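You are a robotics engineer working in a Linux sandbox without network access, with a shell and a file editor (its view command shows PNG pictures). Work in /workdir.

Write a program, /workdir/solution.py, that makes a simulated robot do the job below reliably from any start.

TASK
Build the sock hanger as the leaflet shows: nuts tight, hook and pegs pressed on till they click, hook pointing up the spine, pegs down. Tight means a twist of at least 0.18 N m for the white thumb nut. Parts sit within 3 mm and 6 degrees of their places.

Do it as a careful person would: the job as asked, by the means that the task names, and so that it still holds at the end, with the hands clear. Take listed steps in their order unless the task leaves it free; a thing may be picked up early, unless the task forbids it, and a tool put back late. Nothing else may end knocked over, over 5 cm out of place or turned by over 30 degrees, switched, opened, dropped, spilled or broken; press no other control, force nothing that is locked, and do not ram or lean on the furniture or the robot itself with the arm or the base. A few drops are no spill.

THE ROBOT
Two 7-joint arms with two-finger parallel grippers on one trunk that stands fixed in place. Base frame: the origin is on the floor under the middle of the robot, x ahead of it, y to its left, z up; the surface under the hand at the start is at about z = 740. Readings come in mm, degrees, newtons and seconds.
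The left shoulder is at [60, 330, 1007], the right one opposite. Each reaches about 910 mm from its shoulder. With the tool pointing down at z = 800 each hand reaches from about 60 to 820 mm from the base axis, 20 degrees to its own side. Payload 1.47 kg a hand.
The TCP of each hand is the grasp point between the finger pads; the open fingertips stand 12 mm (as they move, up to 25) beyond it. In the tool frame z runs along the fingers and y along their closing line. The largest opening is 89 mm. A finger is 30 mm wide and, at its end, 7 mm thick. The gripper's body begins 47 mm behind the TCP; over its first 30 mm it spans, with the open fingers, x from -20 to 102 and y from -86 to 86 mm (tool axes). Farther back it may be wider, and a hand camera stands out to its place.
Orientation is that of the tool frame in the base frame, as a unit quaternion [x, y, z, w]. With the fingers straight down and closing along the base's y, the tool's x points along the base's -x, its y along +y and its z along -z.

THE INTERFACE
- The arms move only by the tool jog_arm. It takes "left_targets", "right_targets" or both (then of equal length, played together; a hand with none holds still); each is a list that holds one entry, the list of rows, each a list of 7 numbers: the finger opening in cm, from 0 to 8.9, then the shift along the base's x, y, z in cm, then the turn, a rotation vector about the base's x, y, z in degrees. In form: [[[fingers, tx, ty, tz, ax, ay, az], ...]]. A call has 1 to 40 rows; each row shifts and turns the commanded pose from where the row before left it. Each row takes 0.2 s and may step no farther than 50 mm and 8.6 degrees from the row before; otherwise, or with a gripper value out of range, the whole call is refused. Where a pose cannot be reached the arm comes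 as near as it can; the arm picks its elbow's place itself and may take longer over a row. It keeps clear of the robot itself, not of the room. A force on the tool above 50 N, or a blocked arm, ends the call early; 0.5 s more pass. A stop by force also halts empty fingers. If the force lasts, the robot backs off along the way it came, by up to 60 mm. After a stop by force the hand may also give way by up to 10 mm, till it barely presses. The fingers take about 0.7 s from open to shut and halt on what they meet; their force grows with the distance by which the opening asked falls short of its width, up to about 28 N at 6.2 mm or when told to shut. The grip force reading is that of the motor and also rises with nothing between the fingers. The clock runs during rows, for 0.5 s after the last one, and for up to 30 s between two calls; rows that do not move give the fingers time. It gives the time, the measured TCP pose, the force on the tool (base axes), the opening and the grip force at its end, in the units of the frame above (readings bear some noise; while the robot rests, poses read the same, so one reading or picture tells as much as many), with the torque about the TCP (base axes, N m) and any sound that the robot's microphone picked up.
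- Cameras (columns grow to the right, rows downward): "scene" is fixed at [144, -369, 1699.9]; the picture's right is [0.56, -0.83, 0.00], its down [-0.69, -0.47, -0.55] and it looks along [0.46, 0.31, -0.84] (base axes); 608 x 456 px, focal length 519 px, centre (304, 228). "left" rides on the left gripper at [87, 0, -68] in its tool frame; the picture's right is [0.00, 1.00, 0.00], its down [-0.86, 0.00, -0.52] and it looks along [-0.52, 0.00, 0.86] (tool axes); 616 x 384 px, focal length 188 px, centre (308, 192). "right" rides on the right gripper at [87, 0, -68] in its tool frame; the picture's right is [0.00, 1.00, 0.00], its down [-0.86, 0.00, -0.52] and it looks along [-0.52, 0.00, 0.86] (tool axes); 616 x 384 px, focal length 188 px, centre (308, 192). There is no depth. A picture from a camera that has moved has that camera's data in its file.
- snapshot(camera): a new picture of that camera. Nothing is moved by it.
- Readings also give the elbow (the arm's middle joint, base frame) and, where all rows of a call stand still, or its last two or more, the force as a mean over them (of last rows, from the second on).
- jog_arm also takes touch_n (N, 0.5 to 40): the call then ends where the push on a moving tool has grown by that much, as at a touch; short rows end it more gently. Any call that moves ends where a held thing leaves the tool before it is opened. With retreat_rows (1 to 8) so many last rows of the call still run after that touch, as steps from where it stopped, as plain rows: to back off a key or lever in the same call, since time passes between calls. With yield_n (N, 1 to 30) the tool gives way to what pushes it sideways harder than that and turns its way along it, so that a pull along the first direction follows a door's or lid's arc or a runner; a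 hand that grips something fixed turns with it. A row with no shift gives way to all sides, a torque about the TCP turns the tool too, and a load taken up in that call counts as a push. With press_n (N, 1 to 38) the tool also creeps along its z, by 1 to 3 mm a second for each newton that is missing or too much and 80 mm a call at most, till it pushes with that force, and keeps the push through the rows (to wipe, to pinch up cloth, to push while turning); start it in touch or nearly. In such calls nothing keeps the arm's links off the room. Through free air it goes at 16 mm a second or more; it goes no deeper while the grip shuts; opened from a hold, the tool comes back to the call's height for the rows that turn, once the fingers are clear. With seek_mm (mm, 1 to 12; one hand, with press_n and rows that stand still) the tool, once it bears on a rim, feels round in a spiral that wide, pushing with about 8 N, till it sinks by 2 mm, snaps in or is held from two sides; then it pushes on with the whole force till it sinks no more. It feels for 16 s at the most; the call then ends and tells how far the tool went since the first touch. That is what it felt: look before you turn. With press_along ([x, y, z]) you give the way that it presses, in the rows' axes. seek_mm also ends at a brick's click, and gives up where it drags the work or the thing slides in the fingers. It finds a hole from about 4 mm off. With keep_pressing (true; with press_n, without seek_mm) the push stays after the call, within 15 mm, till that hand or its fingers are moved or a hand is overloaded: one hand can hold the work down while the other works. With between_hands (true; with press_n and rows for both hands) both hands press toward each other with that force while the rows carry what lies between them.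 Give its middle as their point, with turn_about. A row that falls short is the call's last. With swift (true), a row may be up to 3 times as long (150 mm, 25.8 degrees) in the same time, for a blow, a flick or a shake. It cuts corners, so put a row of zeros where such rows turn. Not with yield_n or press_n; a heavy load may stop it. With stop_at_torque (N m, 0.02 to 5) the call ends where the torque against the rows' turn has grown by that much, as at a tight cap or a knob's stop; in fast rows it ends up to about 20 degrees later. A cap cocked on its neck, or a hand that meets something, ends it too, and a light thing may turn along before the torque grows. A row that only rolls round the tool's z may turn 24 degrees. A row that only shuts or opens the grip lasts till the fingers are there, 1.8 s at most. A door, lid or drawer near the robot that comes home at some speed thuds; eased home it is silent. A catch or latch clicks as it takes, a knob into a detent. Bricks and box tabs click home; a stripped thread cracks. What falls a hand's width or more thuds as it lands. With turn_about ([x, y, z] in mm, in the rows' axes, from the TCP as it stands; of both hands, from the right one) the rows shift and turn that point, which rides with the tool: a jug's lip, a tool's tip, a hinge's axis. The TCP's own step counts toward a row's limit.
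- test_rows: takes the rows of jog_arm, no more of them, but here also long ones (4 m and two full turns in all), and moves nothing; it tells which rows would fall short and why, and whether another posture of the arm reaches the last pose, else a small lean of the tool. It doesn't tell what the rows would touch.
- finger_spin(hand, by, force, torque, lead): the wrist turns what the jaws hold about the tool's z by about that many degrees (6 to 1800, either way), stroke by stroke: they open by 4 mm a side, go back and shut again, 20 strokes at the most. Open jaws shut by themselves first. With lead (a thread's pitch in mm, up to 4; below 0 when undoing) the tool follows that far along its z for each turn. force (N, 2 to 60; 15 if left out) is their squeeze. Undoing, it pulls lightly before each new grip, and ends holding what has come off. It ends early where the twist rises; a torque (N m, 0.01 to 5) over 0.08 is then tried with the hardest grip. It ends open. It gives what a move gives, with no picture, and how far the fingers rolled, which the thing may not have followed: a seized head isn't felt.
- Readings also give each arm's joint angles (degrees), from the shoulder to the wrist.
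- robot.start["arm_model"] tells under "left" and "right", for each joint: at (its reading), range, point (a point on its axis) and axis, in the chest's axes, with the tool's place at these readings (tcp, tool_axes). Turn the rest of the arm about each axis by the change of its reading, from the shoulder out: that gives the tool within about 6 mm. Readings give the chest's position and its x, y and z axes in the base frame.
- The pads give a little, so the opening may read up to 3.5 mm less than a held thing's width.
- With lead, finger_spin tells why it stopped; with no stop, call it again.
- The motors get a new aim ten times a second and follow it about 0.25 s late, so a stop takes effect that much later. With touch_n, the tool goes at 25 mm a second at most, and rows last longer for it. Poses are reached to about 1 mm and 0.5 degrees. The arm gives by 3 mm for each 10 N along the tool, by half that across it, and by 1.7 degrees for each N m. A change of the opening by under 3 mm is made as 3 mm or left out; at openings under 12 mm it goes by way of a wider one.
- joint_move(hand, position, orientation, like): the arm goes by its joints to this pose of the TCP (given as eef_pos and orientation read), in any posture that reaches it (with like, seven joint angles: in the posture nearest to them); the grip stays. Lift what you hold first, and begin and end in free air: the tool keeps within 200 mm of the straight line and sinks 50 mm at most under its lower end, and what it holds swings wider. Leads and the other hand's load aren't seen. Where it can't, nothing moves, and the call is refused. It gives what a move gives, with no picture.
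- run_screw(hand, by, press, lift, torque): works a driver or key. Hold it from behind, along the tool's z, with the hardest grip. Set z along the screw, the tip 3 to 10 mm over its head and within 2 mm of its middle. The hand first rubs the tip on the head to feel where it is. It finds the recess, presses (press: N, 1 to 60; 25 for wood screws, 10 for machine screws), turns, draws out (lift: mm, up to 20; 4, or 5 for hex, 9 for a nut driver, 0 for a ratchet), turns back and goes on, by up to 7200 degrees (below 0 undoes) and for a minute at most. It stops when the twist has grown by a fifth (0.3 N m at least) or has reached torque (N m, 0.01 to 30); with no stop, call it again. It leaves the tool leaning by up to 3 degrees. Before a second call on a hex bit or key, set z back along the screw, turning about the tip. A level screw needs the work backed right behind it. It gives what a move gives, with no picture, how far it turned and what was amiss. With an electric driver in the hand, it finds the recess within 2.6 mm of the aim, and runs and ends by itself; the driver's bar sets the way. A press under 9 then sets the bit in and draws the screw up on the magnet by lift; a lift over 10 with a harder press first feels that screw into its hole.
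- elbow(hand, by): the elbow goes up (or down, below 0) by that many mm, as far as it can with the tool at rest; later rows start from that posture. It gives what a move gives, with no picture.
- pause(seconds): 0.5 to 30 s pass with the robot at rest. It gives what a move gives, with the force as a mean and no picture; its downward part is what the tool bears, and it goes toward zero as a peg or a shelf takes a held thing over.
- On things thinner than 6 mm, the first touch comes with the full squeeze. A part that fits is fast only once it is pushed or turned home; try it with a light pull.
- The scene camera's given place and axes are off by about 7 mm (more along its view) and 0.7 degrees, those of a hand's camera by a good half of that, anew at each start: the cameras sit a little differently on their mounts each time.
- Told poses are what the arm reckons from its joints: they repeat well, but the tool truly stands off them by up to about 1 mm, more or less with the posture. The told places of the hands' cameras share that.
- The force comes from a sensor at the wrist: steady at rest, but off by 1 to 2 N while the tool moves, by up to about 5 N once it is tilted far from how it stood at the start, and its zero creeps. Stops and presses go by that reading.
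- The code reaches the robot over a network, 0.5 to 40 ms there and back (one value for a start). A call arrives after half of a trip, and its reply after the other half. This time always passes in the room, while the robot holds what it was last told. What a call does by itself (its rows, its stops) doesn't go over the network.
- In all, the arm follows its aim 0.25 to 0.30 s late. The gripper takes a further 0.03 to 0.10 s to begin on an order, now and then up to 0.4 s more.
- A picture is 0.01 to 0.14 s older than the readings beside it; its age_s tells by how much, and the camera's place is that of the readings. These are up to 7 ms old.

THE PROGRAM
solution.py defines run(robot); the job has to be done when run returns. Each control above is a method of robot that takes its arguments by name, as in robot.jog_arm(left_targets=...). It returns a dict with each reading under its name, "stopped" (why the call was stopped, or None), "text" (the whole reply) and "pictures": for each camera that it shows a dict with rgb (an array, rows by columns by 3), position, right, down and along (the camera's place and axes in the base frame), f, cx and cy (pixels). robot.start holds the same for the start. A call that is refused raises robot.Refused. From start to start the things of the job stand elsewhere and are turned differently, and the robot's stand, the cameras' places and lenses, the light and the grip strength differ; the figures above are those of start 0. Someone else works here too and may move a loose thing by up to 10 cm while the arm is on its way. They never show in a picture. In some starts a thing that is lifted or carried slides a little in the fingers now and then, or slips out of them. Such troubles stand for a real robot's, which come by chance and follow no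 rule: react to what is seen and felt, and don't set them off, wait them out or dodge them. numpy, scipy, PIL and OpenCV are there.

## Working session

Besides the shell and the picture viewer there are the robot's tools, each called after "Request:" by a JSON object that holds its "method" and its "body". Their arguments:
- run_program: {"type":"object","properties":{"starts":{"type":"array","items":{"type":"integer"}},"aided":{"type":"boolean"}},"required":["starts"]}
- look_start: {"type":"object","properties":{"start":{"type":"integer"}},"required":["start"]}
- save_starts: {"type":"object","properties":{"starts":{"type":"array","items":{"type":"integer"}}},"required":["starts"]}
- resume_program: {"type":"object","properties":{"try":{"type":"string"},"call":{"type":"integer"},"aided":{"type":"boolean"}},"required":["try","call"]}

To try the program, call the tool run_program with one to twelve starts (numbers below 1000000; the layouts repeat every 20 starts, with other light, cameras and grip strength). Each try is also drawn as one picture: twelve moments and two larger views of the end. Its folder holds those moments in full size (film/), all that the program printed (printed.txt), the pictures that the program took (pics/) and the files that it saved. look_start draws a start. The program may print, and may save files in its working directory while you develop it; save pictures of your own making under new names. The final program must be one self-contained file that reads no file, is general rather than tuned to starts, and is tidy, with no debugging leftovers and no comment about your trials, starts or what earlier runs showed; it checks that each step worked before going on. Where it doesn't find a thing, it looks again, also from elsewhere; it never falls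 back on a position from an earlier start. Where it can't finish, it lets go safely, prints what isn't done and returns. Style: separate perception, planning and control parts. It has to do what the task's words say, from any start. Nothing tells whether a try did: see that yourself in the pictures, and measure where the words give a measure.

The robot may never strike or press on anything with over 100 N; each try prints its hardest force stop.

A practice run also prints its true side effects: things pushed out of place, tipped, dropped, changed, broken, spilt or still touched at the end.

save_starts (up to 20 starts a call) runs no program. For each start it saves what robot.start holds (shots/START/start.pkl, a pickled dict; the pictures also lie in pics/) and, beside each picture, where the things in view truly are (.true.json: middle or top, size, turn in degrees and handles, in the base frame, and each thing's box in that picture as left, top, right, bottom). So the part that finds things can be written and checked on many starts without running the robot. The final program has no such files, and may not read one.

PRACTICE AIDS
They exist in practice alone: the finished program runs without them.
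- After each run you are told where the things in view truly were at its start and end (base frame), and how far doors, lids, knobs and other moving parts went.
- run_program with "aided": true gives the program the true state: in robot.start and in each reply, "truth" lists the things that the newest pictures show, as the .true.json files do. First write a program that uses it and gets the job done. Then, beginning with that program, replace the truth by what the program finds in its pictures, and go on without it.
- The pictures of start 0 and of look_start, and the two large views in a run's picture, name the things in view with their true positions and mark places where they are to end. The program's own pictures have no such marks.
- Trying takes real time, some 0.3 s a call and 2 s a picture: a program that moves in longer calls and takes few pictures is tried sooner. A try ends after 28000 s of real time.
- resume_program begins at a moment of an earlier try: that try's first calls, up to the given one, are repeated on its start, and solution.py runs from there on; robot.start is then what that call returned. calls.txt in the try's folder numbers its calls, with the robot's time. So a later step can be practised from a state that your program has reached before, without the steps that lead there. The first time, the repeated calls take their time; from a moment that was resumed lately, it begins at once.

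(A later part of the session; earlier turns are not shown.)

View /workdir/v/all0.png

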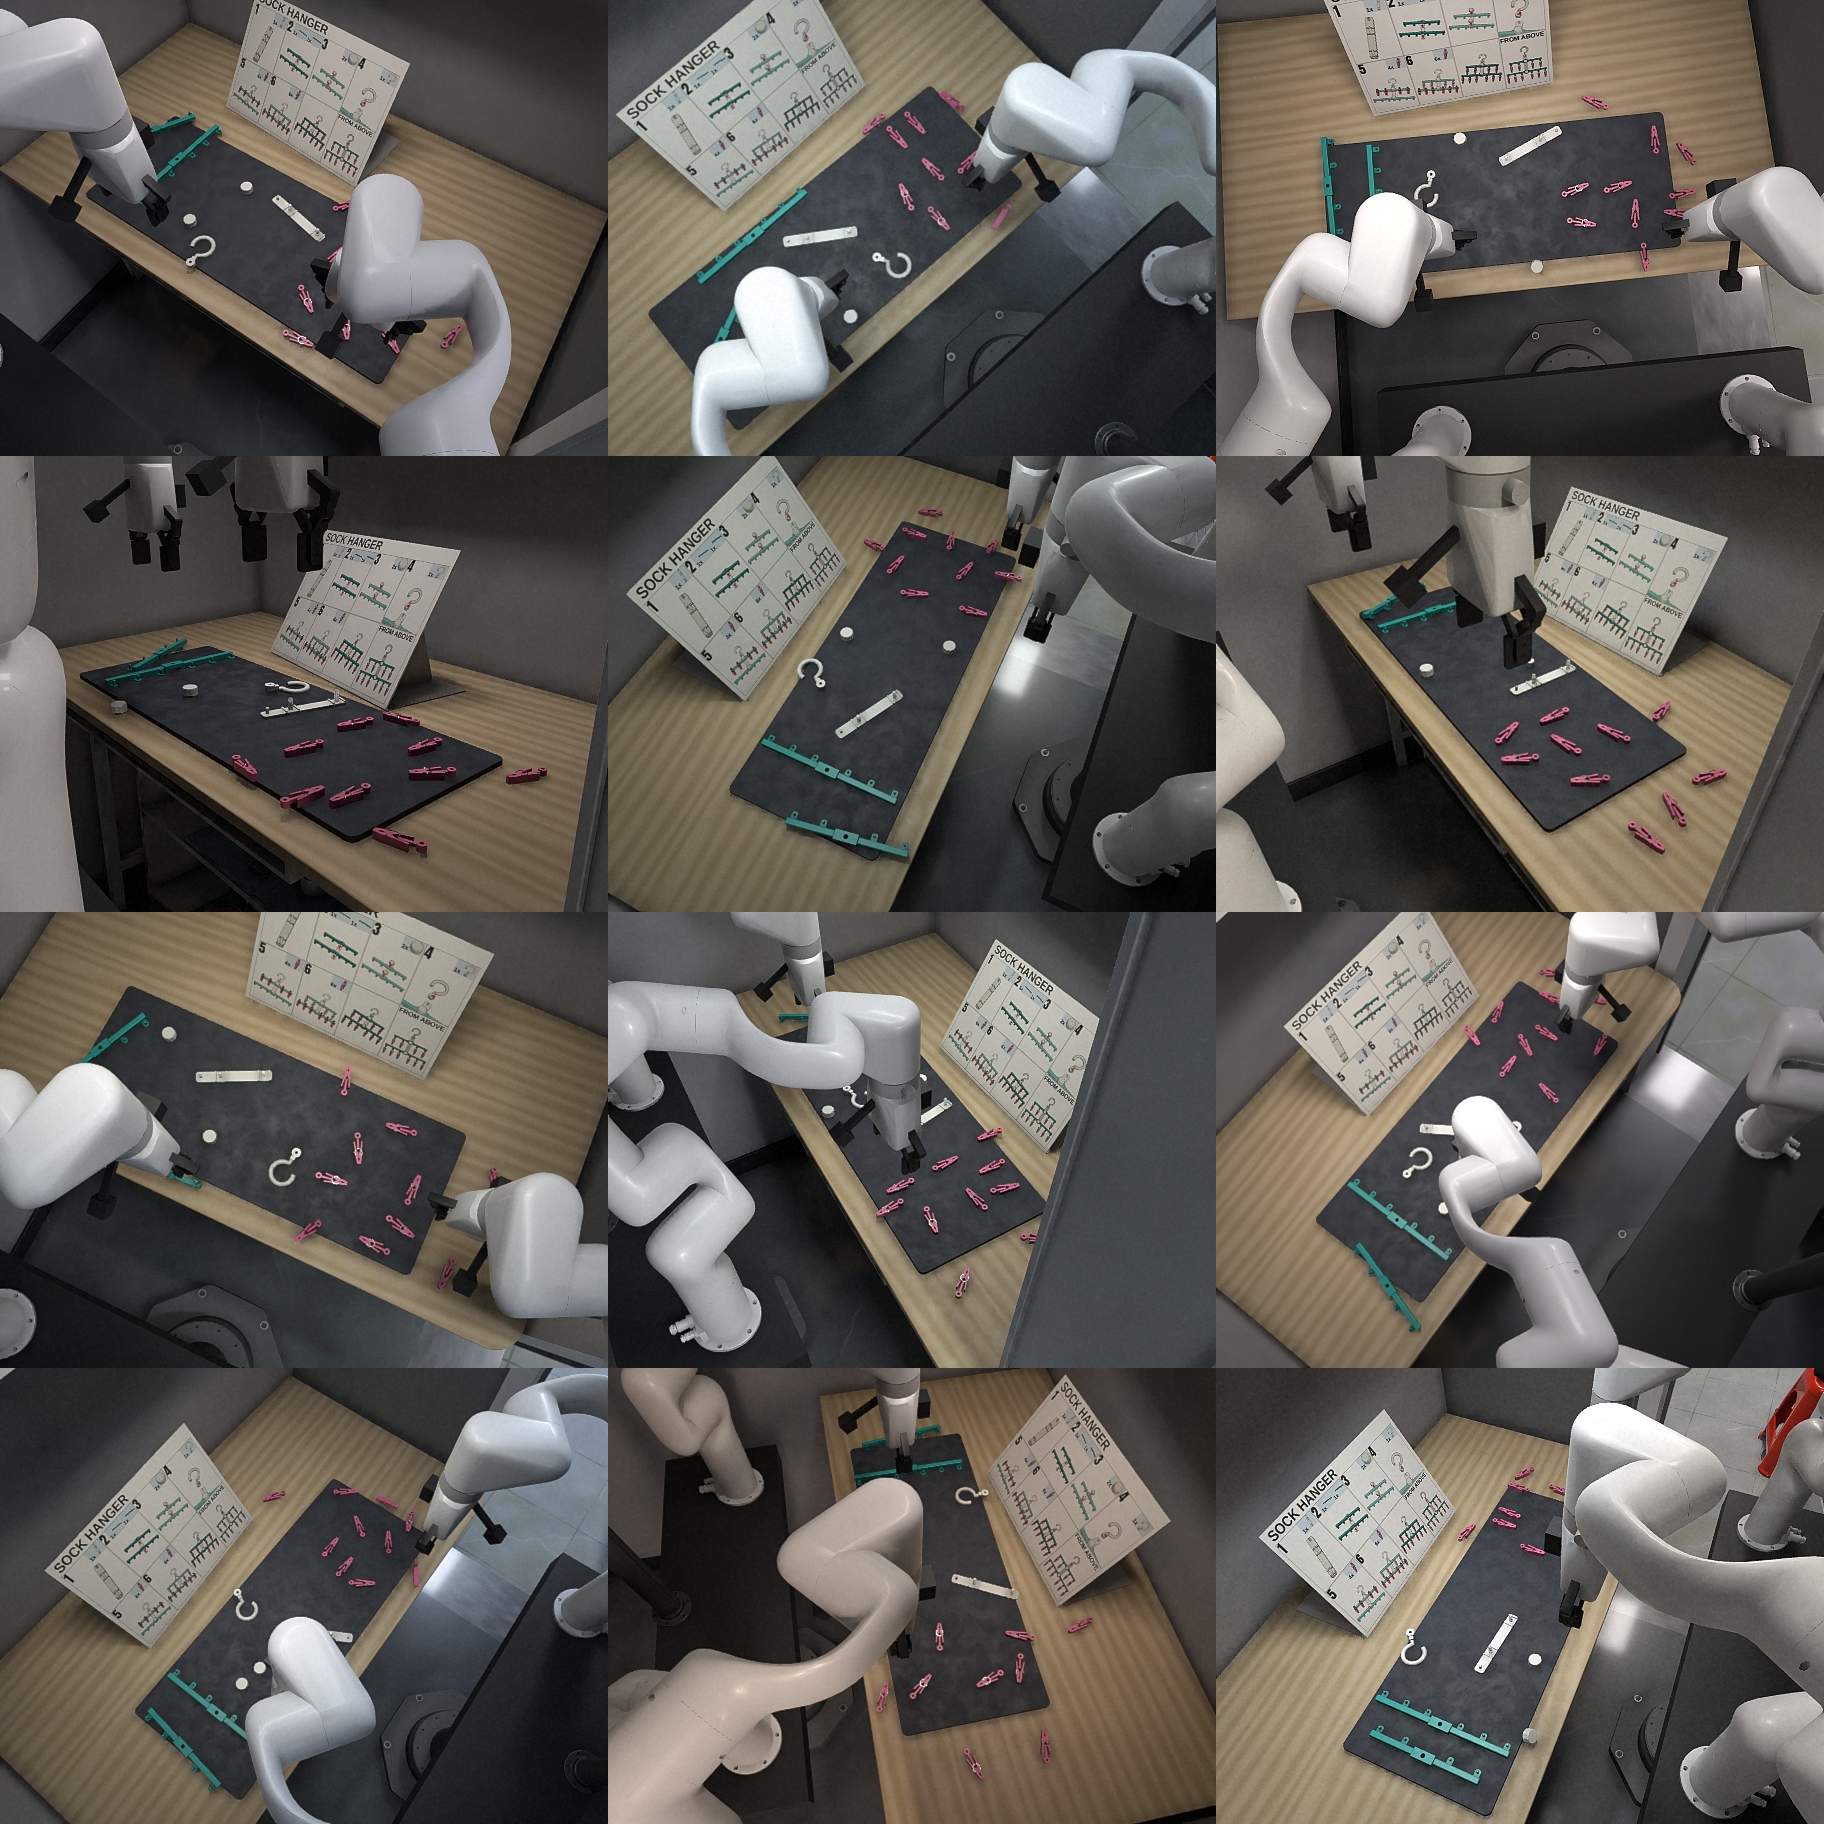

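View /workdir/v/all1.png

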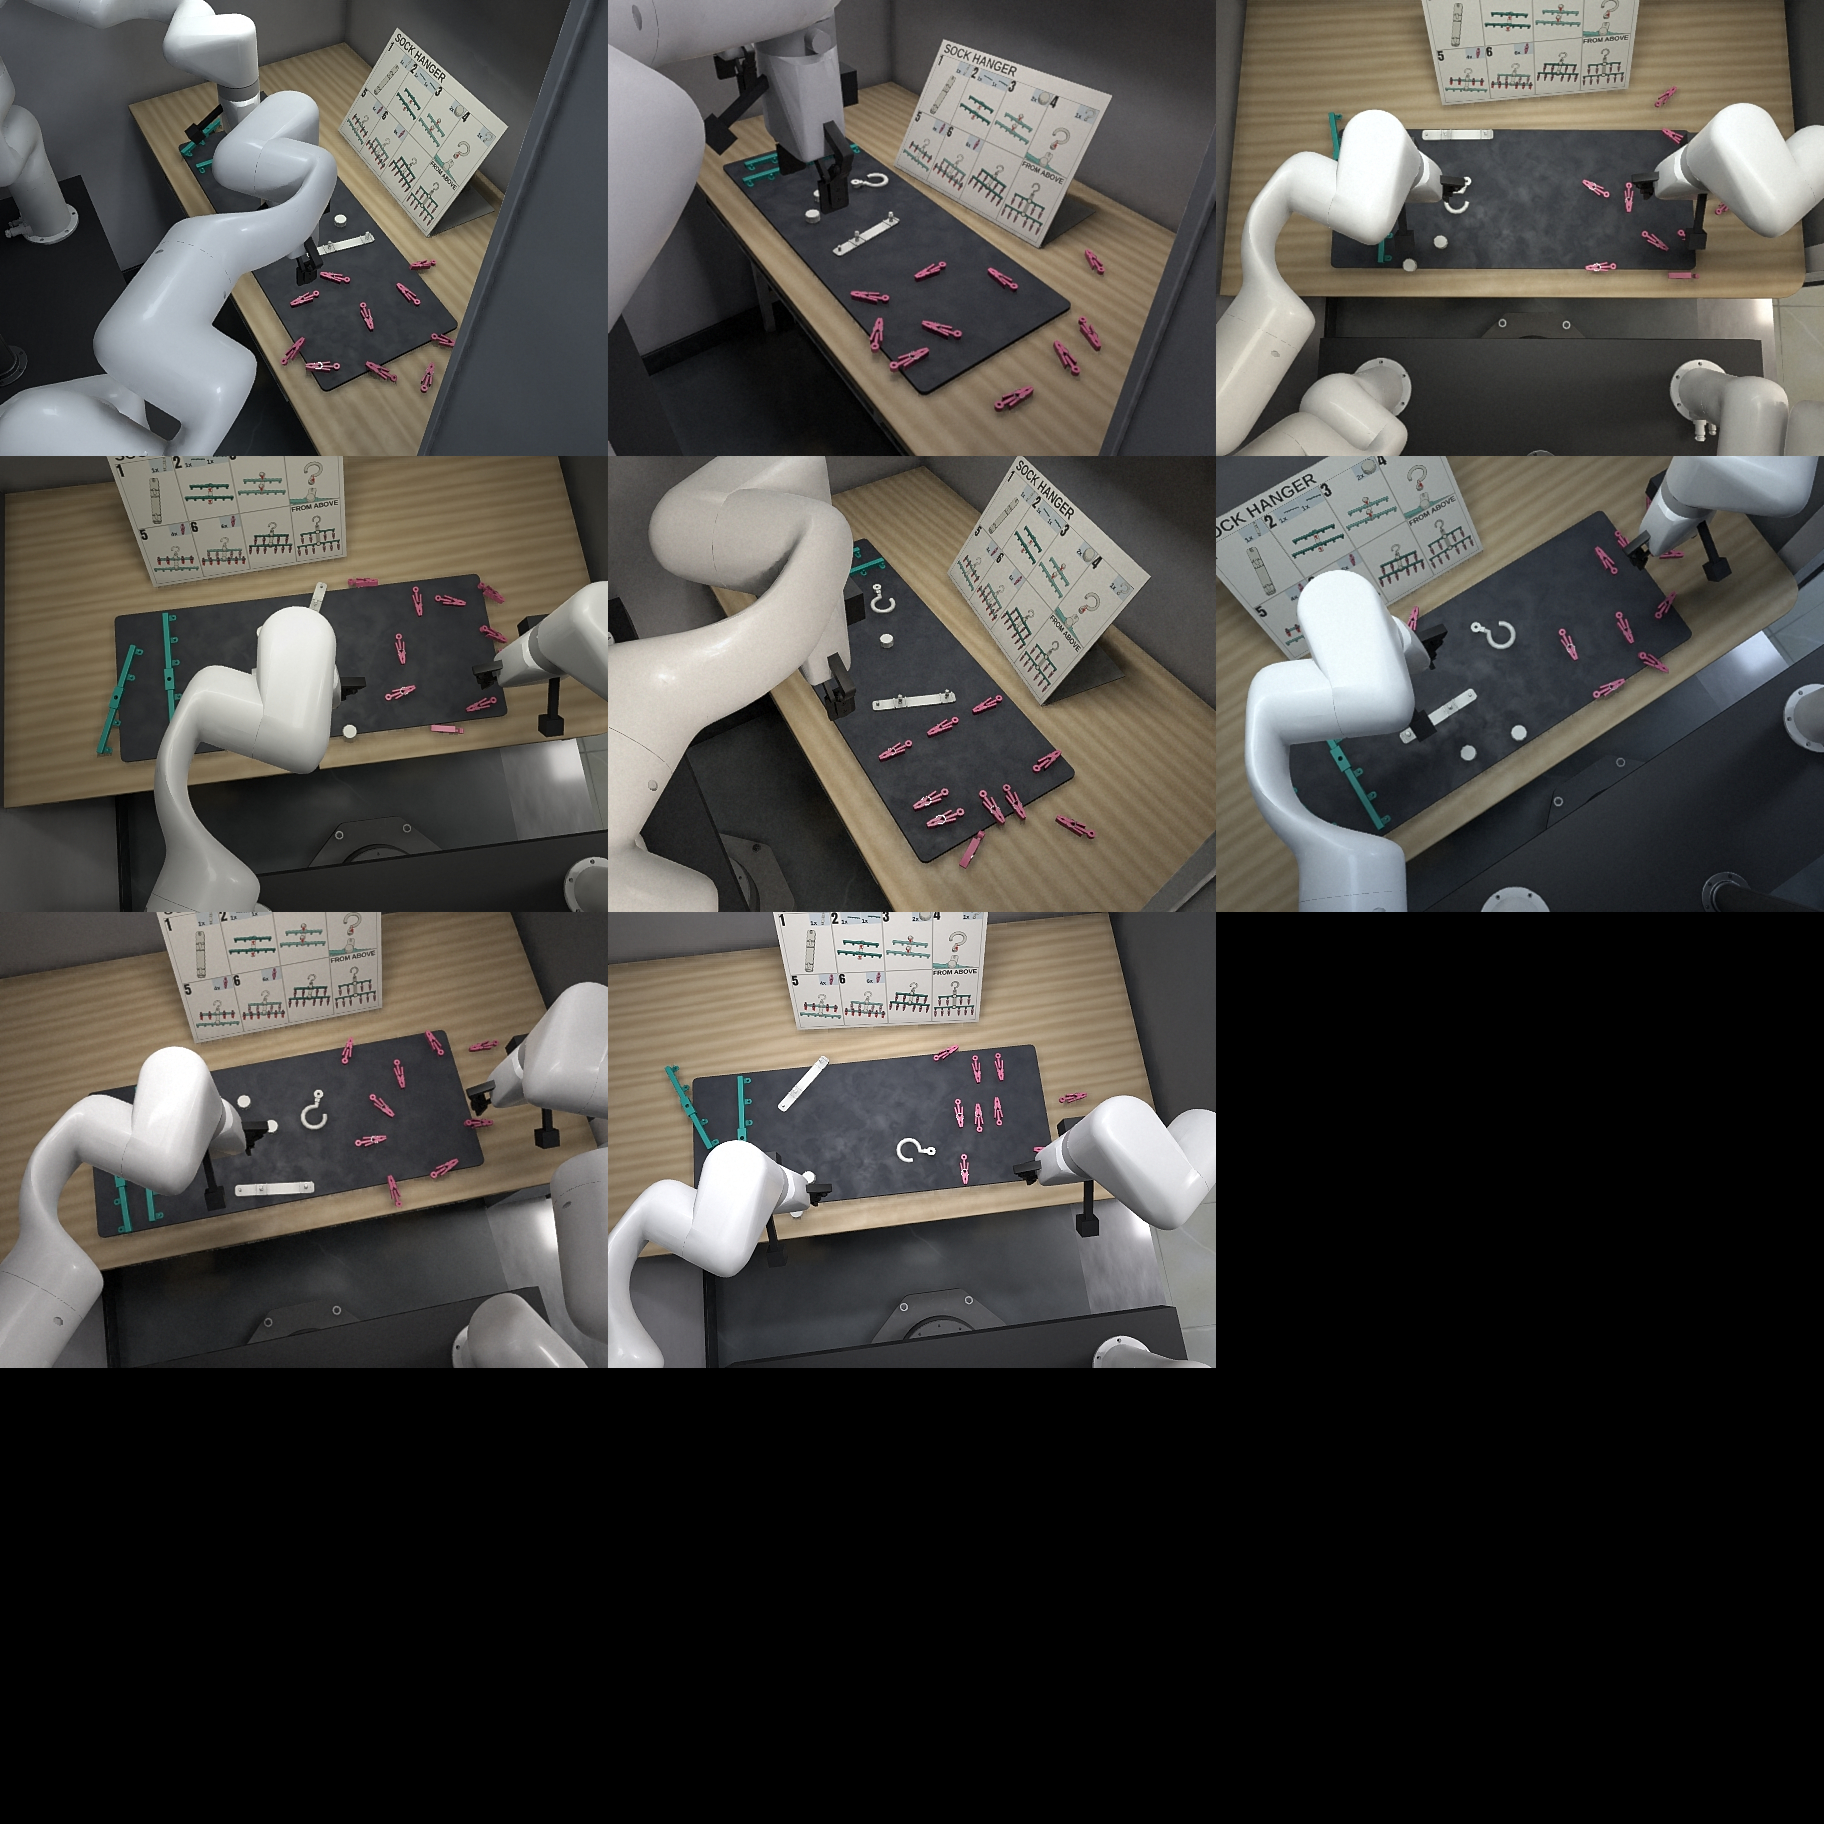

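```bash
cd /workdir; cat > base.py <<'EOF'
import numpy as np, pickle, cv2
from scipy.spatial.transform import Rotation as Rot

def down(yaw=0.0, pitch=0.0):
    """tool pointing down; yaw about z; pitch>0 leans the fingers towards the camera side"""
    R0 = np.diag([-1.0, 1.0, -1.0])
    return Rot.from_euler('z', yaw, degrees=True).as_matrix() @ R0 @ Rot.from_euler('y', pitch, degrees=True).as_matrix()

CAM_P = np.array([87.0, 0, -68])
CAM_R = np.array([[0, 1, 0], [-0.856, 0, -0.517], [-0.517, 0, 0.856]]).T

class Bot:
    def __init__(s, robot):
        s.r = robot; s.last = robot.start; s.grip = {h: robot.start[h+'_gripper_width'] for h in ('left','right')}
        s.n = 0; s.log=[]
    def pose(s, h):
        return np.array(s.last[h+'_eef_pos'], float), Rot.from_quat(s.last[h+'_orientation']).as_matrix()
    def rows(s, h, p, R, grip=None, step=45, turn=8, frm=None):
        p0, R0 = frm or s.pose(h)
        if grip is not None: s.grip[h] = grip
        d = np.asarray(p, float) - p0
        w = Rot.from_matrix(R @ R0.T).as_rotvec(degrees=True)
        n = int(max(1, np.ceil(np.linalg.norm(d)/step), np.ceil(np.linalg.norm(w)/turn)))
        return [[min(s.grip[h],89)/10, *(d/n/10), *(w/n)] for _ in range(n)]
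    def jog(s, h, rows, **kw):
        for i in range(0, len(rows), 40):
            s.last = s.r.jog_arm(**{h+'_targets': [[[float(x) for x in r] for r in rows[i:i+40]]]}, **kw)
            if s.last['stopped']: print('STOP', s.last['stopped']); break
        return s.last
    def go(s, h, p, R, grip=None, step=45, **kw):
        r = s.jog(h, s.rows(h, p, R, grip, step), **kw)
        p1, R1 = s.pose(h)
        e = np.linalg.norm(p1-p); a = np.degrees(Rot.from_matrix(R1 @ R.T).magnitude())
        if (e > 2 or a > 1) and not kw: print('go err', h, np.round(p), np.round(p1-p,1), round(a,1))
        return r
    def still(s, h, n=3, grip=None, **kw):
        if grip is not None: s.grip[h] = grip
        return s.jog(h, [[min(s.grip[h],89)/10,0,0,0,0,0,0]]*n, **kw)
    def snap(s, cam, tag=''):
        r = s.r.snapshot(camera=cam)
        p = r['pictures'][cam]
        d = dict(p); d['tag']=tag; d['cam']=cam; d['truth']=r.get('truth')
        d['read']={k:v for k,v in s.last.items() if k not in('pictures','text','truth','arm_model')}
        s.log.append(d)
        return p
    def save(s, name='log.pkl'):
        pickle.dump(s.log, open(name,'wb'))
    def cam_to(s, h, target, dist, yaw, pitch, **kw):
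        R = down(yaw, pitch)
        axis = R @ CAM_R[:,2]
        p = np.asarray(target,float) - axis*dist - R @ CAM_P
        return s.go(h, p, R, **kw)
def show(r, h, tag=''):
    print(tag, 't', r['t'], 'pos', r[h+'_eef_pos'], 'F', r[h+'_ft_force'], 'T', r[h+'_torque'], 'w', r[h+'_gripper_width'], 'g', r[h+'_grasp_force'], 'stop', r['stopped'], {k:v for k,v in r.items() if 'sound' in k or 'hear' in k})
EOF
cat base.py > solution.py; cat >> solution.py <<'EOF'

def run(robot):
    b = Bot(robot)
    print(robot.start.keys())
    print(robot.start['truth'])
    r = b.go('right', [400,-400,1000], down(0))
    print(r.keys(), list(r['pictures'].keys()))
    print(r['text'])
    rs = robot.snapshot(camera='scene'); print(rs.keys(), rs['text'])
    # leaflet
    for y in (250,150,50):
        for z in (1000,900):
            b.go('left', [700,y,z], down(0,-35))
            b.snap('left','leaflet')
    b.go('left', [600,100,950], down(0,0))
    for name,t in (('spine',[680,2,755]),('hook',[490,125,755]),('nut',[537,191,755]),('bar',[653,326,755]),('peg',[524,-125,755])):
        for yaw in (0,-60,60):
            p=b.pose('left')[0]; 
            R=down(yaw,0)
            b.go('left', np.array(t)+[0,0,45]+R@np.array([25,0,0]), R)
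            b.snap('left',name)
        b.go('left', b.pose('left')[0]+[0,0,50], down(0))
    b.save()
EOF
```

```text
(no output)
```

Request:
{"method": "run_program", "body": {"starts": [0], "aided": true}}

```text
start 0: the program ran to its end; ended at 62 s after 50 calls; force stops 0; side effects: none; picture: runs/002_start0/film.png
truly, at the start (base frame, mm): white hanger spine middle [680.0, 2.0, 763.0], turned -13.0 degrees; short teal bar middle [693.0, 455.0, 756.0], turned 148.0 degrees; long teal bar middle [653.0, 326.0, 757.0], turned -2.0 degrees; white thumb nut middle [679.0, 144.0, 759.0], turned 124.0 degrees; pink hanger peg middle [767.0, -69.0, 756.0], turned 58.0 degrees; pink hanger peg middle [627.0, -310.0, 756.0], turned 63.0 degrees; pink hanger peg middle [623.0, -400.0, 746.0], turned 80.0 degrees; pink hanger peg middle [734.0, -345.0, 746.0], turned 106.0 degrees; white thumb nut middle [537.0, 191.0, 759.0], turned -104.0 degrees; pink hanger peg middle [639.0, -121.0, 756.0], turned 84.0 degrees; pink hanger peg middle [743.0, -279.0, 756.0], turned -84.0 degrees; pink hanger peg middle [450.0, -156.0, 746.0], turned 8.0 degrees; pink hanger peg middle [545.0, -303.0, 756.0], turned -30.0 degrees; pink hanger peg middle [524.0, -125.0, 756.0], turned -34.0 degrees; pink hanger peg middle [523.0, -218.0, 756.0], turned -54.0 degrees; white hanger hook middle [490.0, 125.0, 758.0], turned -79.0 degrees
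truly, at the end (base frame, mm): white hanger spine middle [680.0, 2.0, 763.0], turned -13.0 degrees; short teal bar middle [693.0, 455.0, 756.0], turned 148.0 degrees; long teal bar middle [653.0, 326.0, 757.0], turned -2.0 degrees; pink hanger peg middle [767.0, -69.0, 756.0], turned 58.0 degrees; pink hanger peg middle [627.0, -310.0, 756.0], turned 63.0 degrees; pink hanger peg middle [623.0, -400.0, 746.0], turned 80.0 degrees; pink hanger peg middle [734.0, -345.0, 746.0], turned 106.0 degrees; white thumb nut middle [537.0, 191.0, 759.0], turned -104.0 degrees; pink hanger peg middle [639.0, -121.0, 756.0], turned 84.0 degrees; pink hanger peg middle [743.0, -279.0, 756.0], turned -84.0 degrees; pink hanger peg middle [450.0, -156.0, 746.0], turned 8.0 degrees; pink hanger peg middle [545.0, -303.0, 756.0], turned -30.0 degrees; pink hanger peg middle [524.0, -125.0, 756.0], turned -34.0 degrees; pink hanger peg middle [523.0, -218.0, 756.0], turned -54.0 degrees; white hanger hook middle [490.0, 125.0, 758.0], turned -79.0 degrees; black parts board middle [615.0, 58.0, 745.0], turned -90.0 degrees
, 18.0], 'yaw': -104.0, 'tilt': 0, 'foot_top_z': [750.0, 768.0]}, {'name': 'pink hanger peg', 'centre': [639.0, -121.0, 756.0], 'size': [19.0, 64.0, 12.0], 'yaw': 84.0, 'tilt': 0, 'foot_top_z': [750.0, 762.0]}, {'name': 'pink hanger peg', 'centre': [743.0, -279.0, 756.0], 'size': [19.0, 64.0, 12.0], 'yaw': -84.0, 'tilt': 0, 'foot_top_z': [750.0, 762.0]}, {'name': 'pink hanger peg', 'centre': [450.0, -156.0, 746.0], 'size': [19.0, 64.0, 12.0], 'yaw': 8.0, 'tilt': 0, 'foot_top_z': [740.0, 752.0]}, {'name': 'pink hanger peg', 'centre': [545.0, -303.0, 756.0], 'size': [19.0, 64.0, 12.0], 'yaw': -30.0, 'tilt': 0, 'foot_top_z': [750.0, 762.0]}, {'name': 'pink hanger peg',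 'centre': [524.0, -125.0, 756.0], 'size': [19.0, 64.0, 12.0], 'yaw': -34.0, 'tilt': 0, 'foot_top_z': [750.0, 762.0]}, {'name': 'pink hanger peg', 'centre': [523.0, -218.0, 756.0], 'size': [19.0, 64.0, 12.0], 'yaw': -54.0, 'tilt': 0, 'foot_top_z': [750.0, 762.0]}, {'name': 'white hanger hook', 'centre': [490.0, 125.0, 758.0], 'size': [55.0, 83.0, 16.0], 'yaw': -79.0, 'tilt': 0, 'foot_top_z': [750.0, 766.0]}]
dict_keys(['stopped', 'text', 't', 'left_eef_pos', 'left_orientation', 'left_ft_force', 'left_torque', 'left_gripper_width', 'left_grasp_force', 'left_joint angles', 'left_elbow', 'right_eef_pos', 'right_orientation', 'right_ft_force', 'right_torque', 'right_gripper_width', 'right_grasp_force', 'right_joint angles', 'right_elbow', "right joints allow a turn about the tool's z of", 'chest position', 'chest axes', 'truth', 'pictures']) []
t: 1.4
left_eef_pos: [382.4, 85.8, 1088.9]
left_orientation: [0.0, 1.0, 0.0, 0.0]
left_ft_force: [0.0, 0.1, 0.1]
left_torque: [-0.01, 0.02, 0.0]
left_gripper_width: 88.7
left_grasp_force: 0.0
left_joint angles: [42.2, -14.3, -4.4, 111.9, -1.1, 82.4, -141.8]
left_elbow: [46.0, 348.0, 1304.1]
right_eef_pos: [399.3, -400.2, 999.6]
right_orientation: [0.0, 1.0, 0.001, 0.001]
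right_ft_force: [0.0, 0.0, -0.1]
right_torque: [0.0, 0.0, 0.0]
right_gripper_width: 88.7
right_grasp_force: 0.1
right_joint angles: [65.0, -55.7, -54.5, 132.3, -42.2, 88.4, -152.0]
right_elbow: [4.0, -552.1, 1197.1]
right joints allow a turn about the tool's z of: [360.0, -50.0]
chest position: [-0.2, 0.1, 1006.9]
chest axes: [[1.0, 0.0, 0.0], [0.0, 1.0, 0.0], [0.0, 0.0, 1.0]]
dict_keys(['stopped', 'text', 'taken', 'truth', 'pictures']) taken
go err left [668.  24. 800.] [-4.1 -6.1 -1.3] 10.9
go err left [524. 213. 800.] [-1.2 -0.7 -0.7] 1.9
go err left [640. 348. 800.] [-5.5 -9.3 -0.3] 25.1
```

```bash
cd /workdir; ls -R runs/002_start0 | head -70; cat runs/002_start0/calls.txt | head -20; python3 -c "
import pickle,numpy as np
from PIL import Image
L=pickle.load(open('runs/002_start0/log.pkl','rb'))
W=Image.new('RGB',(616*3,384*2))
for i in range(6): W.paste(Image.fromarray(L[i]['rgb']),((i//2)*616,(i%2)*384))
W.save('v/a.png')
for l in L:
  print(l['tag'], l['position'], l['read']['left_eef_pos'], l['read']['left_joint angles'], l['read'].get('left joints allow a turn about the tool\'s z of'))
print([t for t in L[-1]['truth'] if 'peg' not in t['name']])
"
```

```text
runs/002_start0:
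calls.txt
film
film.png
log.pkl
pics
printed.txt
solution.py

runs/002_start0/film:
00_0s.png
01_1s.png
02_7s.png
03_12s.png
04_17s.png
05_23s.png
06_36s.png
07_42s.png
08_48s.png
09_54s.png
10_60s.png
11_62s.png

runs/002_start0/pics:
000_left.json
000_left.png
000_right.json
000_right.png
000_scene.json
000_scene.png
002_scene.json
002_scene.png
004_left.json
004_left.png
006_left.json
006_left.png
009_left.json
009_left.png
011_left.json
011_left.png
013_left.json
013_left.png
015_left.json
015_left.png
019_left.json
019_left.png
022_left.json
022_left.png
024_left.json
024_left.png
028_left.json
028_left.png
030_left.json
030_left.png
033_left.json
033_left.png
036_left.json
036_left.png
039_left.json
039_left.png
041_left.json
041_left.png
045_left.json
045_left.png
047_left.json
047_left.png
050_left.json
050_left.png
054_left.json
054_left.png
1 1.4 s jog_arm
2 1.4 s snapshot
3 4.0 s jog_arm
4 4.0 s snapshot
5 5.2 s jog_arm
6 5.2 s snapshot
7 6.7 s jog_arm
8 6.7 s snapshot
9 7.8 s jog_arm
10 7.8 s snapshot
11 9.1 s jog_arm
12 9.1 s snapshot
13 10.2 s jog_arm
14 10.2 s snapshot
15 11.9 s jog_arm
16 14.2 s jog_arm
17 14.2 s snapshot
18 17.0 s jog_arm
19 17.0 s snapshot
20 21.1 s jog_arm
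leaflet [ 589.8  249.3 1005.4] [700.3, 249.8, 1000.0] [24.4, 12.8, -17.6, 111.0, -2.5, 22.2, -169.6] [10.0, -360.0]
leaflet [588.5 249.1 905.3] [699.0, 249.5, 899.6] [15.8, 21.3, -9.3, 116.7, -9.3, 7.7, -163.0] [50.0, -360.0]
leaflet [ 589.4  149.2 1006.3] [700.0, 150.3, 1000.5] [24.4, 16.5, -7.9, 104.3, -17.2, 26.8, -149.4] [30.0, -360.0]
leaflet [589.8 149.3 905.5] [700.4, 150.0, 900.3] [25.8, 25.0, -10.9, 109.6, -23.6, 13.2, -141.3] [50.0, -360.0]
leaflet [ 589.9   48.9 1005. ] [700.2, 49.8, 999.4] [34.6, 24.1, -9.6, 92.7, -20.6, 33.6, -138.7] [40.0, -360.0]
leaflet [589.6  49.6 905.9] [700.3, 50.6, 900.6] [35.3, 31.3, -11.9, 98.7, -26.0, 20.8, -131.1] [60.0, -360.0]
spine [568.2   1.7 868.4] [655.6, 2.5, 800.8] [27.2, 52.9, 2.7, 65.4, -2.4, 61.7, -150.1] [30.0, -350.0]
spine [606.2  82.2 866.6] [663.4, 17.6, 798.7] [-6.3, 84.6, 88.0, 60.4, -84.5, 91.2, -175.0] [0.0, -350.0]
spine [624.6 -95.2 867.2] [668.6, -19.3, 800.1] [3.8, 83.1, 83.2, 48.0, -80.4, 89.8, -68.7] [100.0, -240.0]
hook [376.7 124.4 866.9] [464.3, 125.1, 799.8] [-49.0, 83.3, 93.2, 125.3, -82.9, 88.4, -103.4] [70.0, -280.0]
hook [434.  220.6 867.5] [477.4, 146.6, 799.5] [-51.0, 85.4, 94.0, 124.1, -83.9, 91.1, -166.9] [0.0, -360.0]
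hook [434.3  27.5 867.2] [477.8, 103.3, 799.6] [-43.9, 79.6, 90.9, 120.5, -80.6, 85.4, -43.3] [130.0, -220.0]
nut [425.  191.2 866.9] [512.4, 191.6, 799.6] [-55.5, 84.9, 93.4, 120.8, -83.9, 90.3, -114.7] [60.0, -290.0]
nut [476.8 284.9 866.5] [523.3, 212.0, 799.3] [-57.4, 87.1, 94.3, 119.9, -85.6, 92.1, -175.4] [0.0, -350.0]
nut [481.7  92.9 867. ] [525.6, 168.8, 799.6] [-50.3, 82.5, 91.8, 116.4, -82.6, 88.4, -53.7] [120.0, -230.0]
bar [541.  324.6 867.4] [628.1, 325.4, 799.5] [-56.5, 86.9, 93.1, 98.0, -86.4, 92.8, -138.4] [30.0, -310.0]
bar [563.5 387.2 867.4] [635.0, 338.4, 799.7] [-56.7, 87.3, 93.4, 96.3, -87.0, 93.1, -175.2] [0.0, -350.0]
bar [597.3 229.2 867.6] [641.3, 305.1, 800.0] [-52.2, 85.5, 91.9, 94.3, -85.3, 91.8, -77.8] [90.0, -250.0]
peg [ 412.6 -125.3  866.2] [499.9, -124.7, 798.9] [0.7, 85.2, 90.4, 79.4, -85.5, 91.2, -99.9] [70.0, -270.0]
peg [467.5 -29.8 867.8] [511.6, -103.4, 799.9] [-2.5, 85.1, 90.6, 81.1, -85.2, 91.6, -161.0] [10.0, -340.0]
peg [ 466.6 -223.3  867.4] [510.9, -147.9, 800.3] [6.9, 84.6, 89.1, 70.3, -84.7, 91.2, -42.9] [130.0, -220.0]
[{'name': 'white hanger spine', 'centre': [680.0, 2.0, 763.0], 'size': [22.0, 156.0, 27.0], 'yaw': -13.0, 'tilt': 0, 'foot_top_z': [750.0, 777.0]}, {'name': 'short teal bar', 'centre': [693.0, 455.0, 756.0], 'size': [228.0, 30.0, 14.0], 'yaw': 148.0, 'tilt': 5, 'foot_top_z': [740.0, 772.0]}, {'name': 'long teal bar', 'centre': [653.0, 326.0, 757.0], 'size': [288.0, 30.0, 14.0], 'yaw': -2.0, 'tilt': 0, 'foot_top_z': [750.0, 764.0]}, {'name': 'white thumb nut', 'centre': [679.0, 144.0, 759.0], 'size': [28.0, 27.0, 18.0], 'yaw': 124.0, 'tilt': 0, 'foot_top_z': [750.0, 768.0]}, {'name': 'white thumb nut', 'centre': [537.0, 191.0, 759.0], 'size': [28.0, 27.0, 18.0], 'yaw': -104.0, 'tilt': 0, 'foot_top_z': [750.0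, 768.0]}, {'name': 'white hanger hook', 'centre': [490.0, 125.0, 758.0], 'size': [55.0, 83.0, 16.0], 'yaw': -79.0, 'tilt': 0, 'foot_top_z': [750.0, 766.0]}]
```

View /workdir/v/a.png

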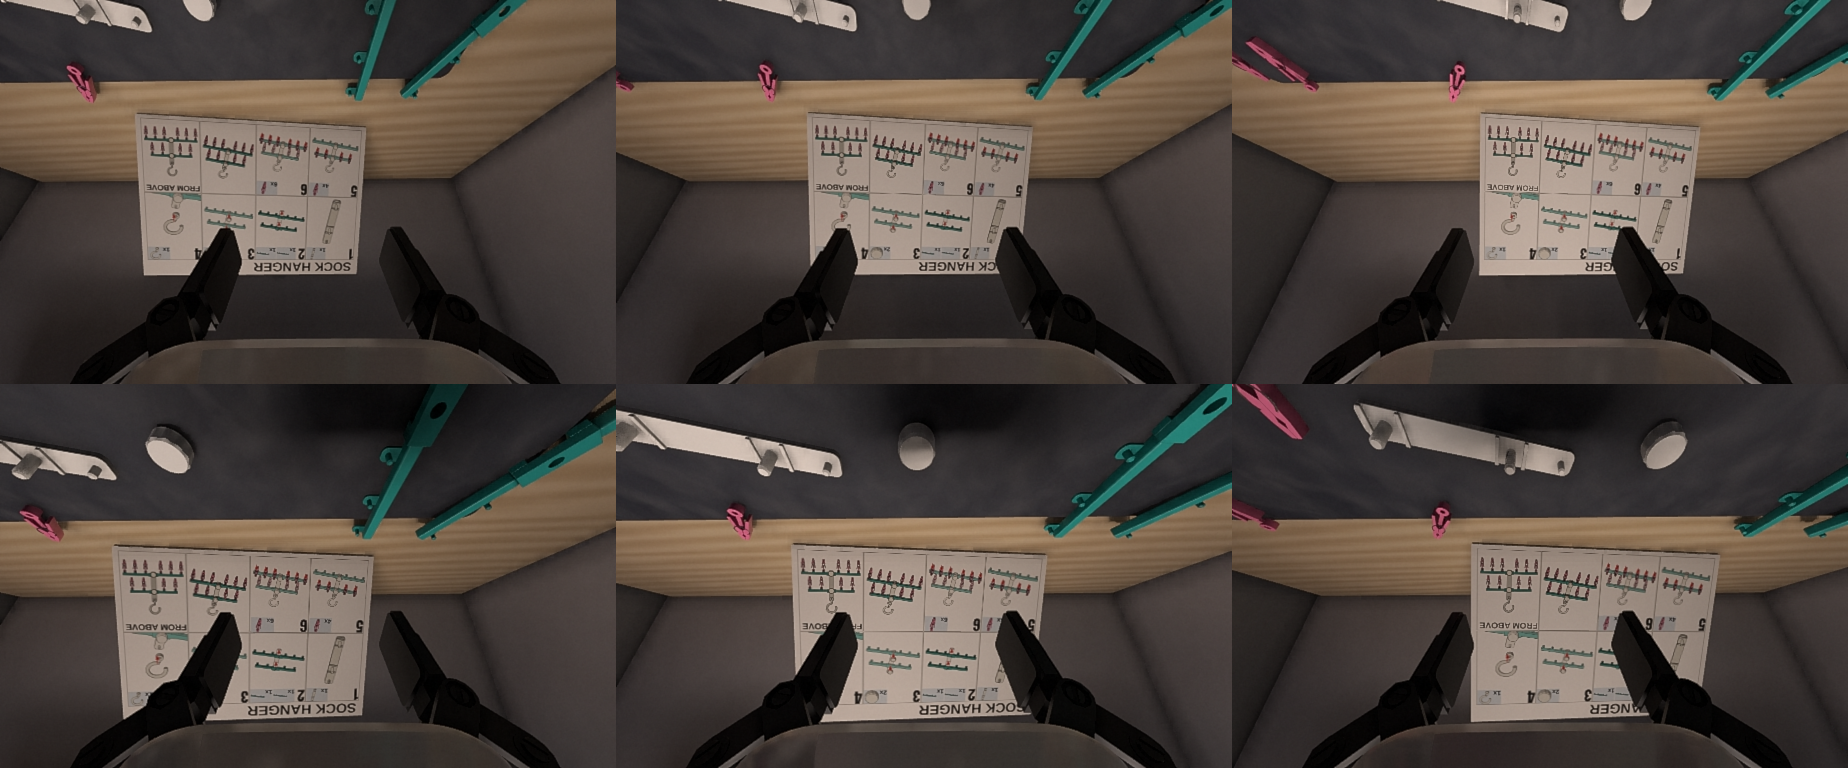

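```bash
cd /workdir; cat > mont.py <<'EOF'
import pickle,numpy as np,sys,cv2
def mont(ims,cols,out,scale=1,crop=None,gamma=1.0,labels=None):
    T=[]
    for i,im in enumerate(ims):
        if crop: im=im[crop[1]:crop[3],crop[0]:crop[2]]
        if gamma!=1: im=(255*(im/255.)**gamma).astype(np.uint8)
        if scale!=1: im=cv2.resize(im,None,fx=scale,fy=scale,interpolation=cv2.INTER_CUBIC if scale>1 else cv2.INTER_AREA)
        im=np.ascontiguousarray(im).copy()
        if labels: cv2.putText(im,str(labels[i]),(4,14),cv2.FONT_HERSHEY_SIMPLEX,0.5,(255,255,0),1,cv2.LINE_AA)
        T.append(im)
    h=max(t.shape[0] for t in T); w=max(t.shape[1] for t in T)
    rows=(len(T)+cols-1)//cols
    W=np.zeros((rows*h,cols*w,3),np.uint8)
    for i,t in enumerate(T): W[(i//cols)*h:(i//cols)*h+t.shape[0],(i%cols)*w:(i%cols)*w+t.shape[1]]=t
    cv2.imwrite(out,W[...,::-1])
EOF
python3 -c "
from mont import *
L=pickle.load(open('runs/002_start0/log.pkl','rb'))
mont([l['rgb'] for l in L[6:]],3,'v/a.png',scale=2,crop=(158,110,458,290),gamma=0.7)
"
```

```text
(no output)
```

View /workdir/v/a.png

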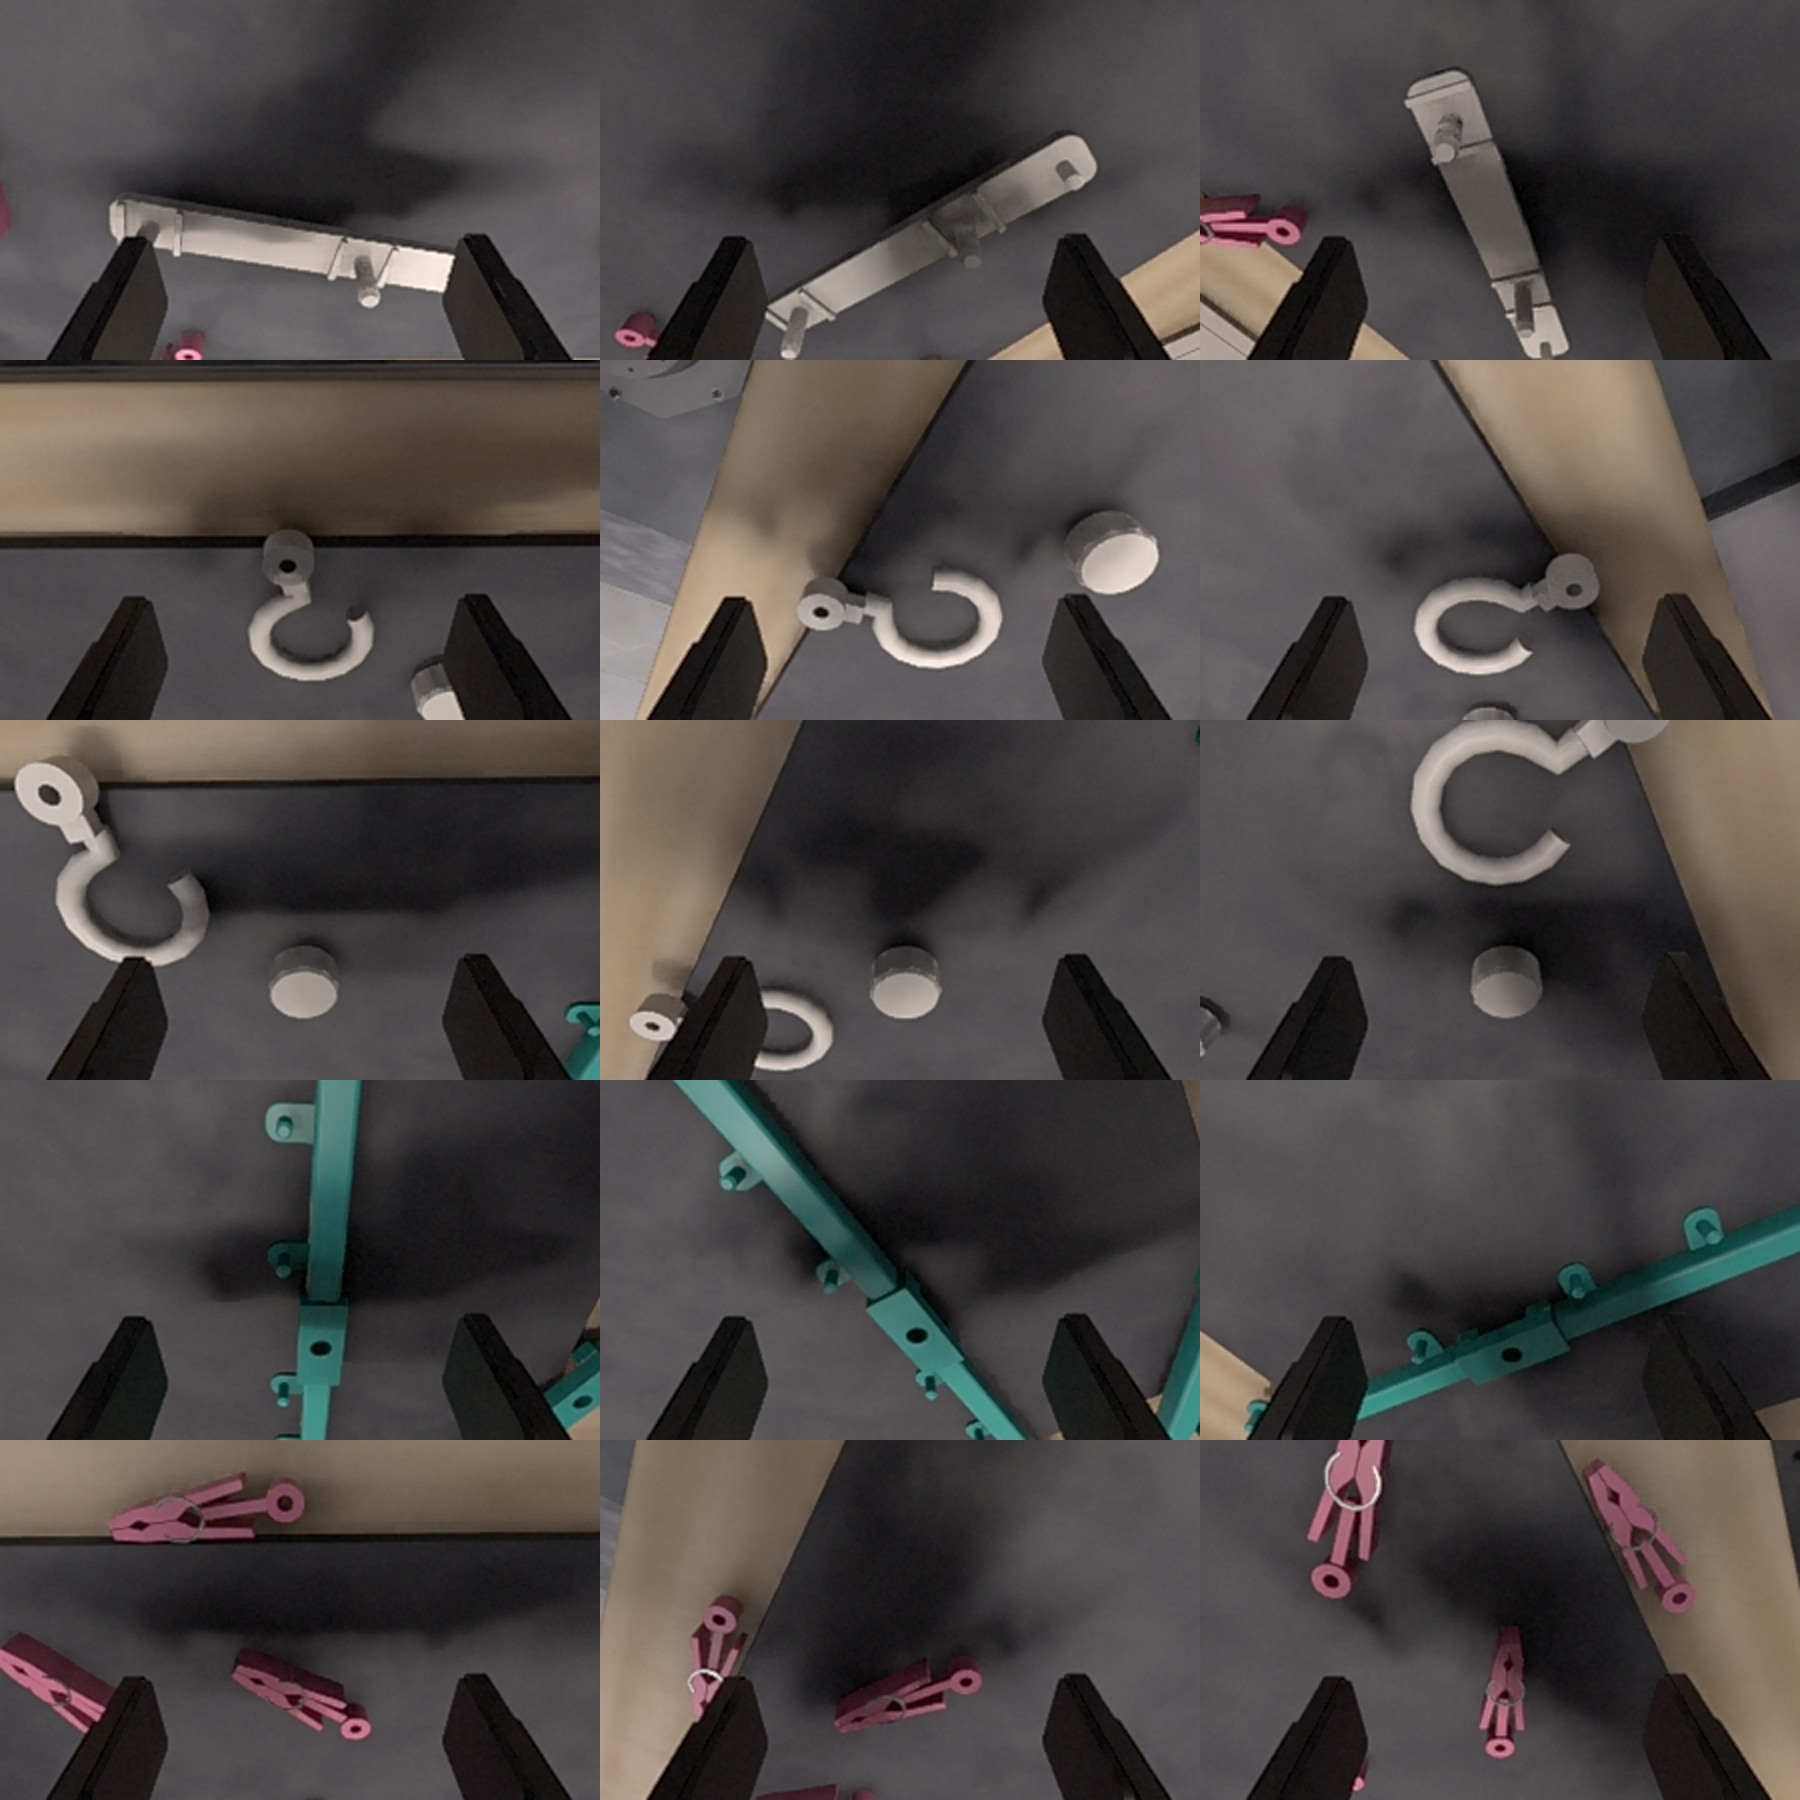

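```bash
cd /workdir; python3 -c "
import pickle,numpy as np
s=pickle.load(open('shots/0/start.pkl','rb'))
L=pickle.load(open('runs/002_start0/log.pkl','rb'))
def ray(p,u,v):
    d=p['along']+p['right']*(u-p['cx'])/p['f']+p['down']*(v-p['cy'])/p['f']; return p['position'],d/np.linalg.norm(d)
def tri(rs):
    A=sum(np.eye(3)-np.outer(d,d) for o,d in rs); b=sum((np.eye(3)-np.outer(d,d))@o for o,d in rs); return np.linalg.solve(A,b).round()
sc=s['pictures']['scene']
print('bottom right',tri([ray(sc,356,185),ray(L[0],136,113),ray(L[4],1481-1232,113)]))
print('bottom left',tri([ray(sc,227,106),ray(L[0],366,127),ray(L[4],1699-1232,127)]))
print('top right',tri([ray(sc,410,63),ray(L[0],144,275),ray(L[4],1479-1232,275)]))
print('top left',tri([ray(L[0],356,274),ray(L[4],1683-1232,274),ray(L[5],1698-1232,716-384)]))
def onz(p,u,v,z):
    o,d=ray(p,u,v); return (o+d*(z-o[2])/d[2]).round()
for uv in [(190,23),(0,167),(608,218),(86,196),(378,384)]: print(uv,onz(sc,*uv,740))
"

```

```text
bottom right [831. -51. 748.]
bottom left [871. 362. 742.]
top right [ 979.  -64. 1004.]
top left [1018.  349. 1003.]
(190, 23) [1084.  680.  740.]
(0, 167) [404. 688. 740.]
(608, 218) [1072. -564.  740.]
(86, 196) [459. 452. 740.]
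(378, 384) [ 458. -321.  740.]
```

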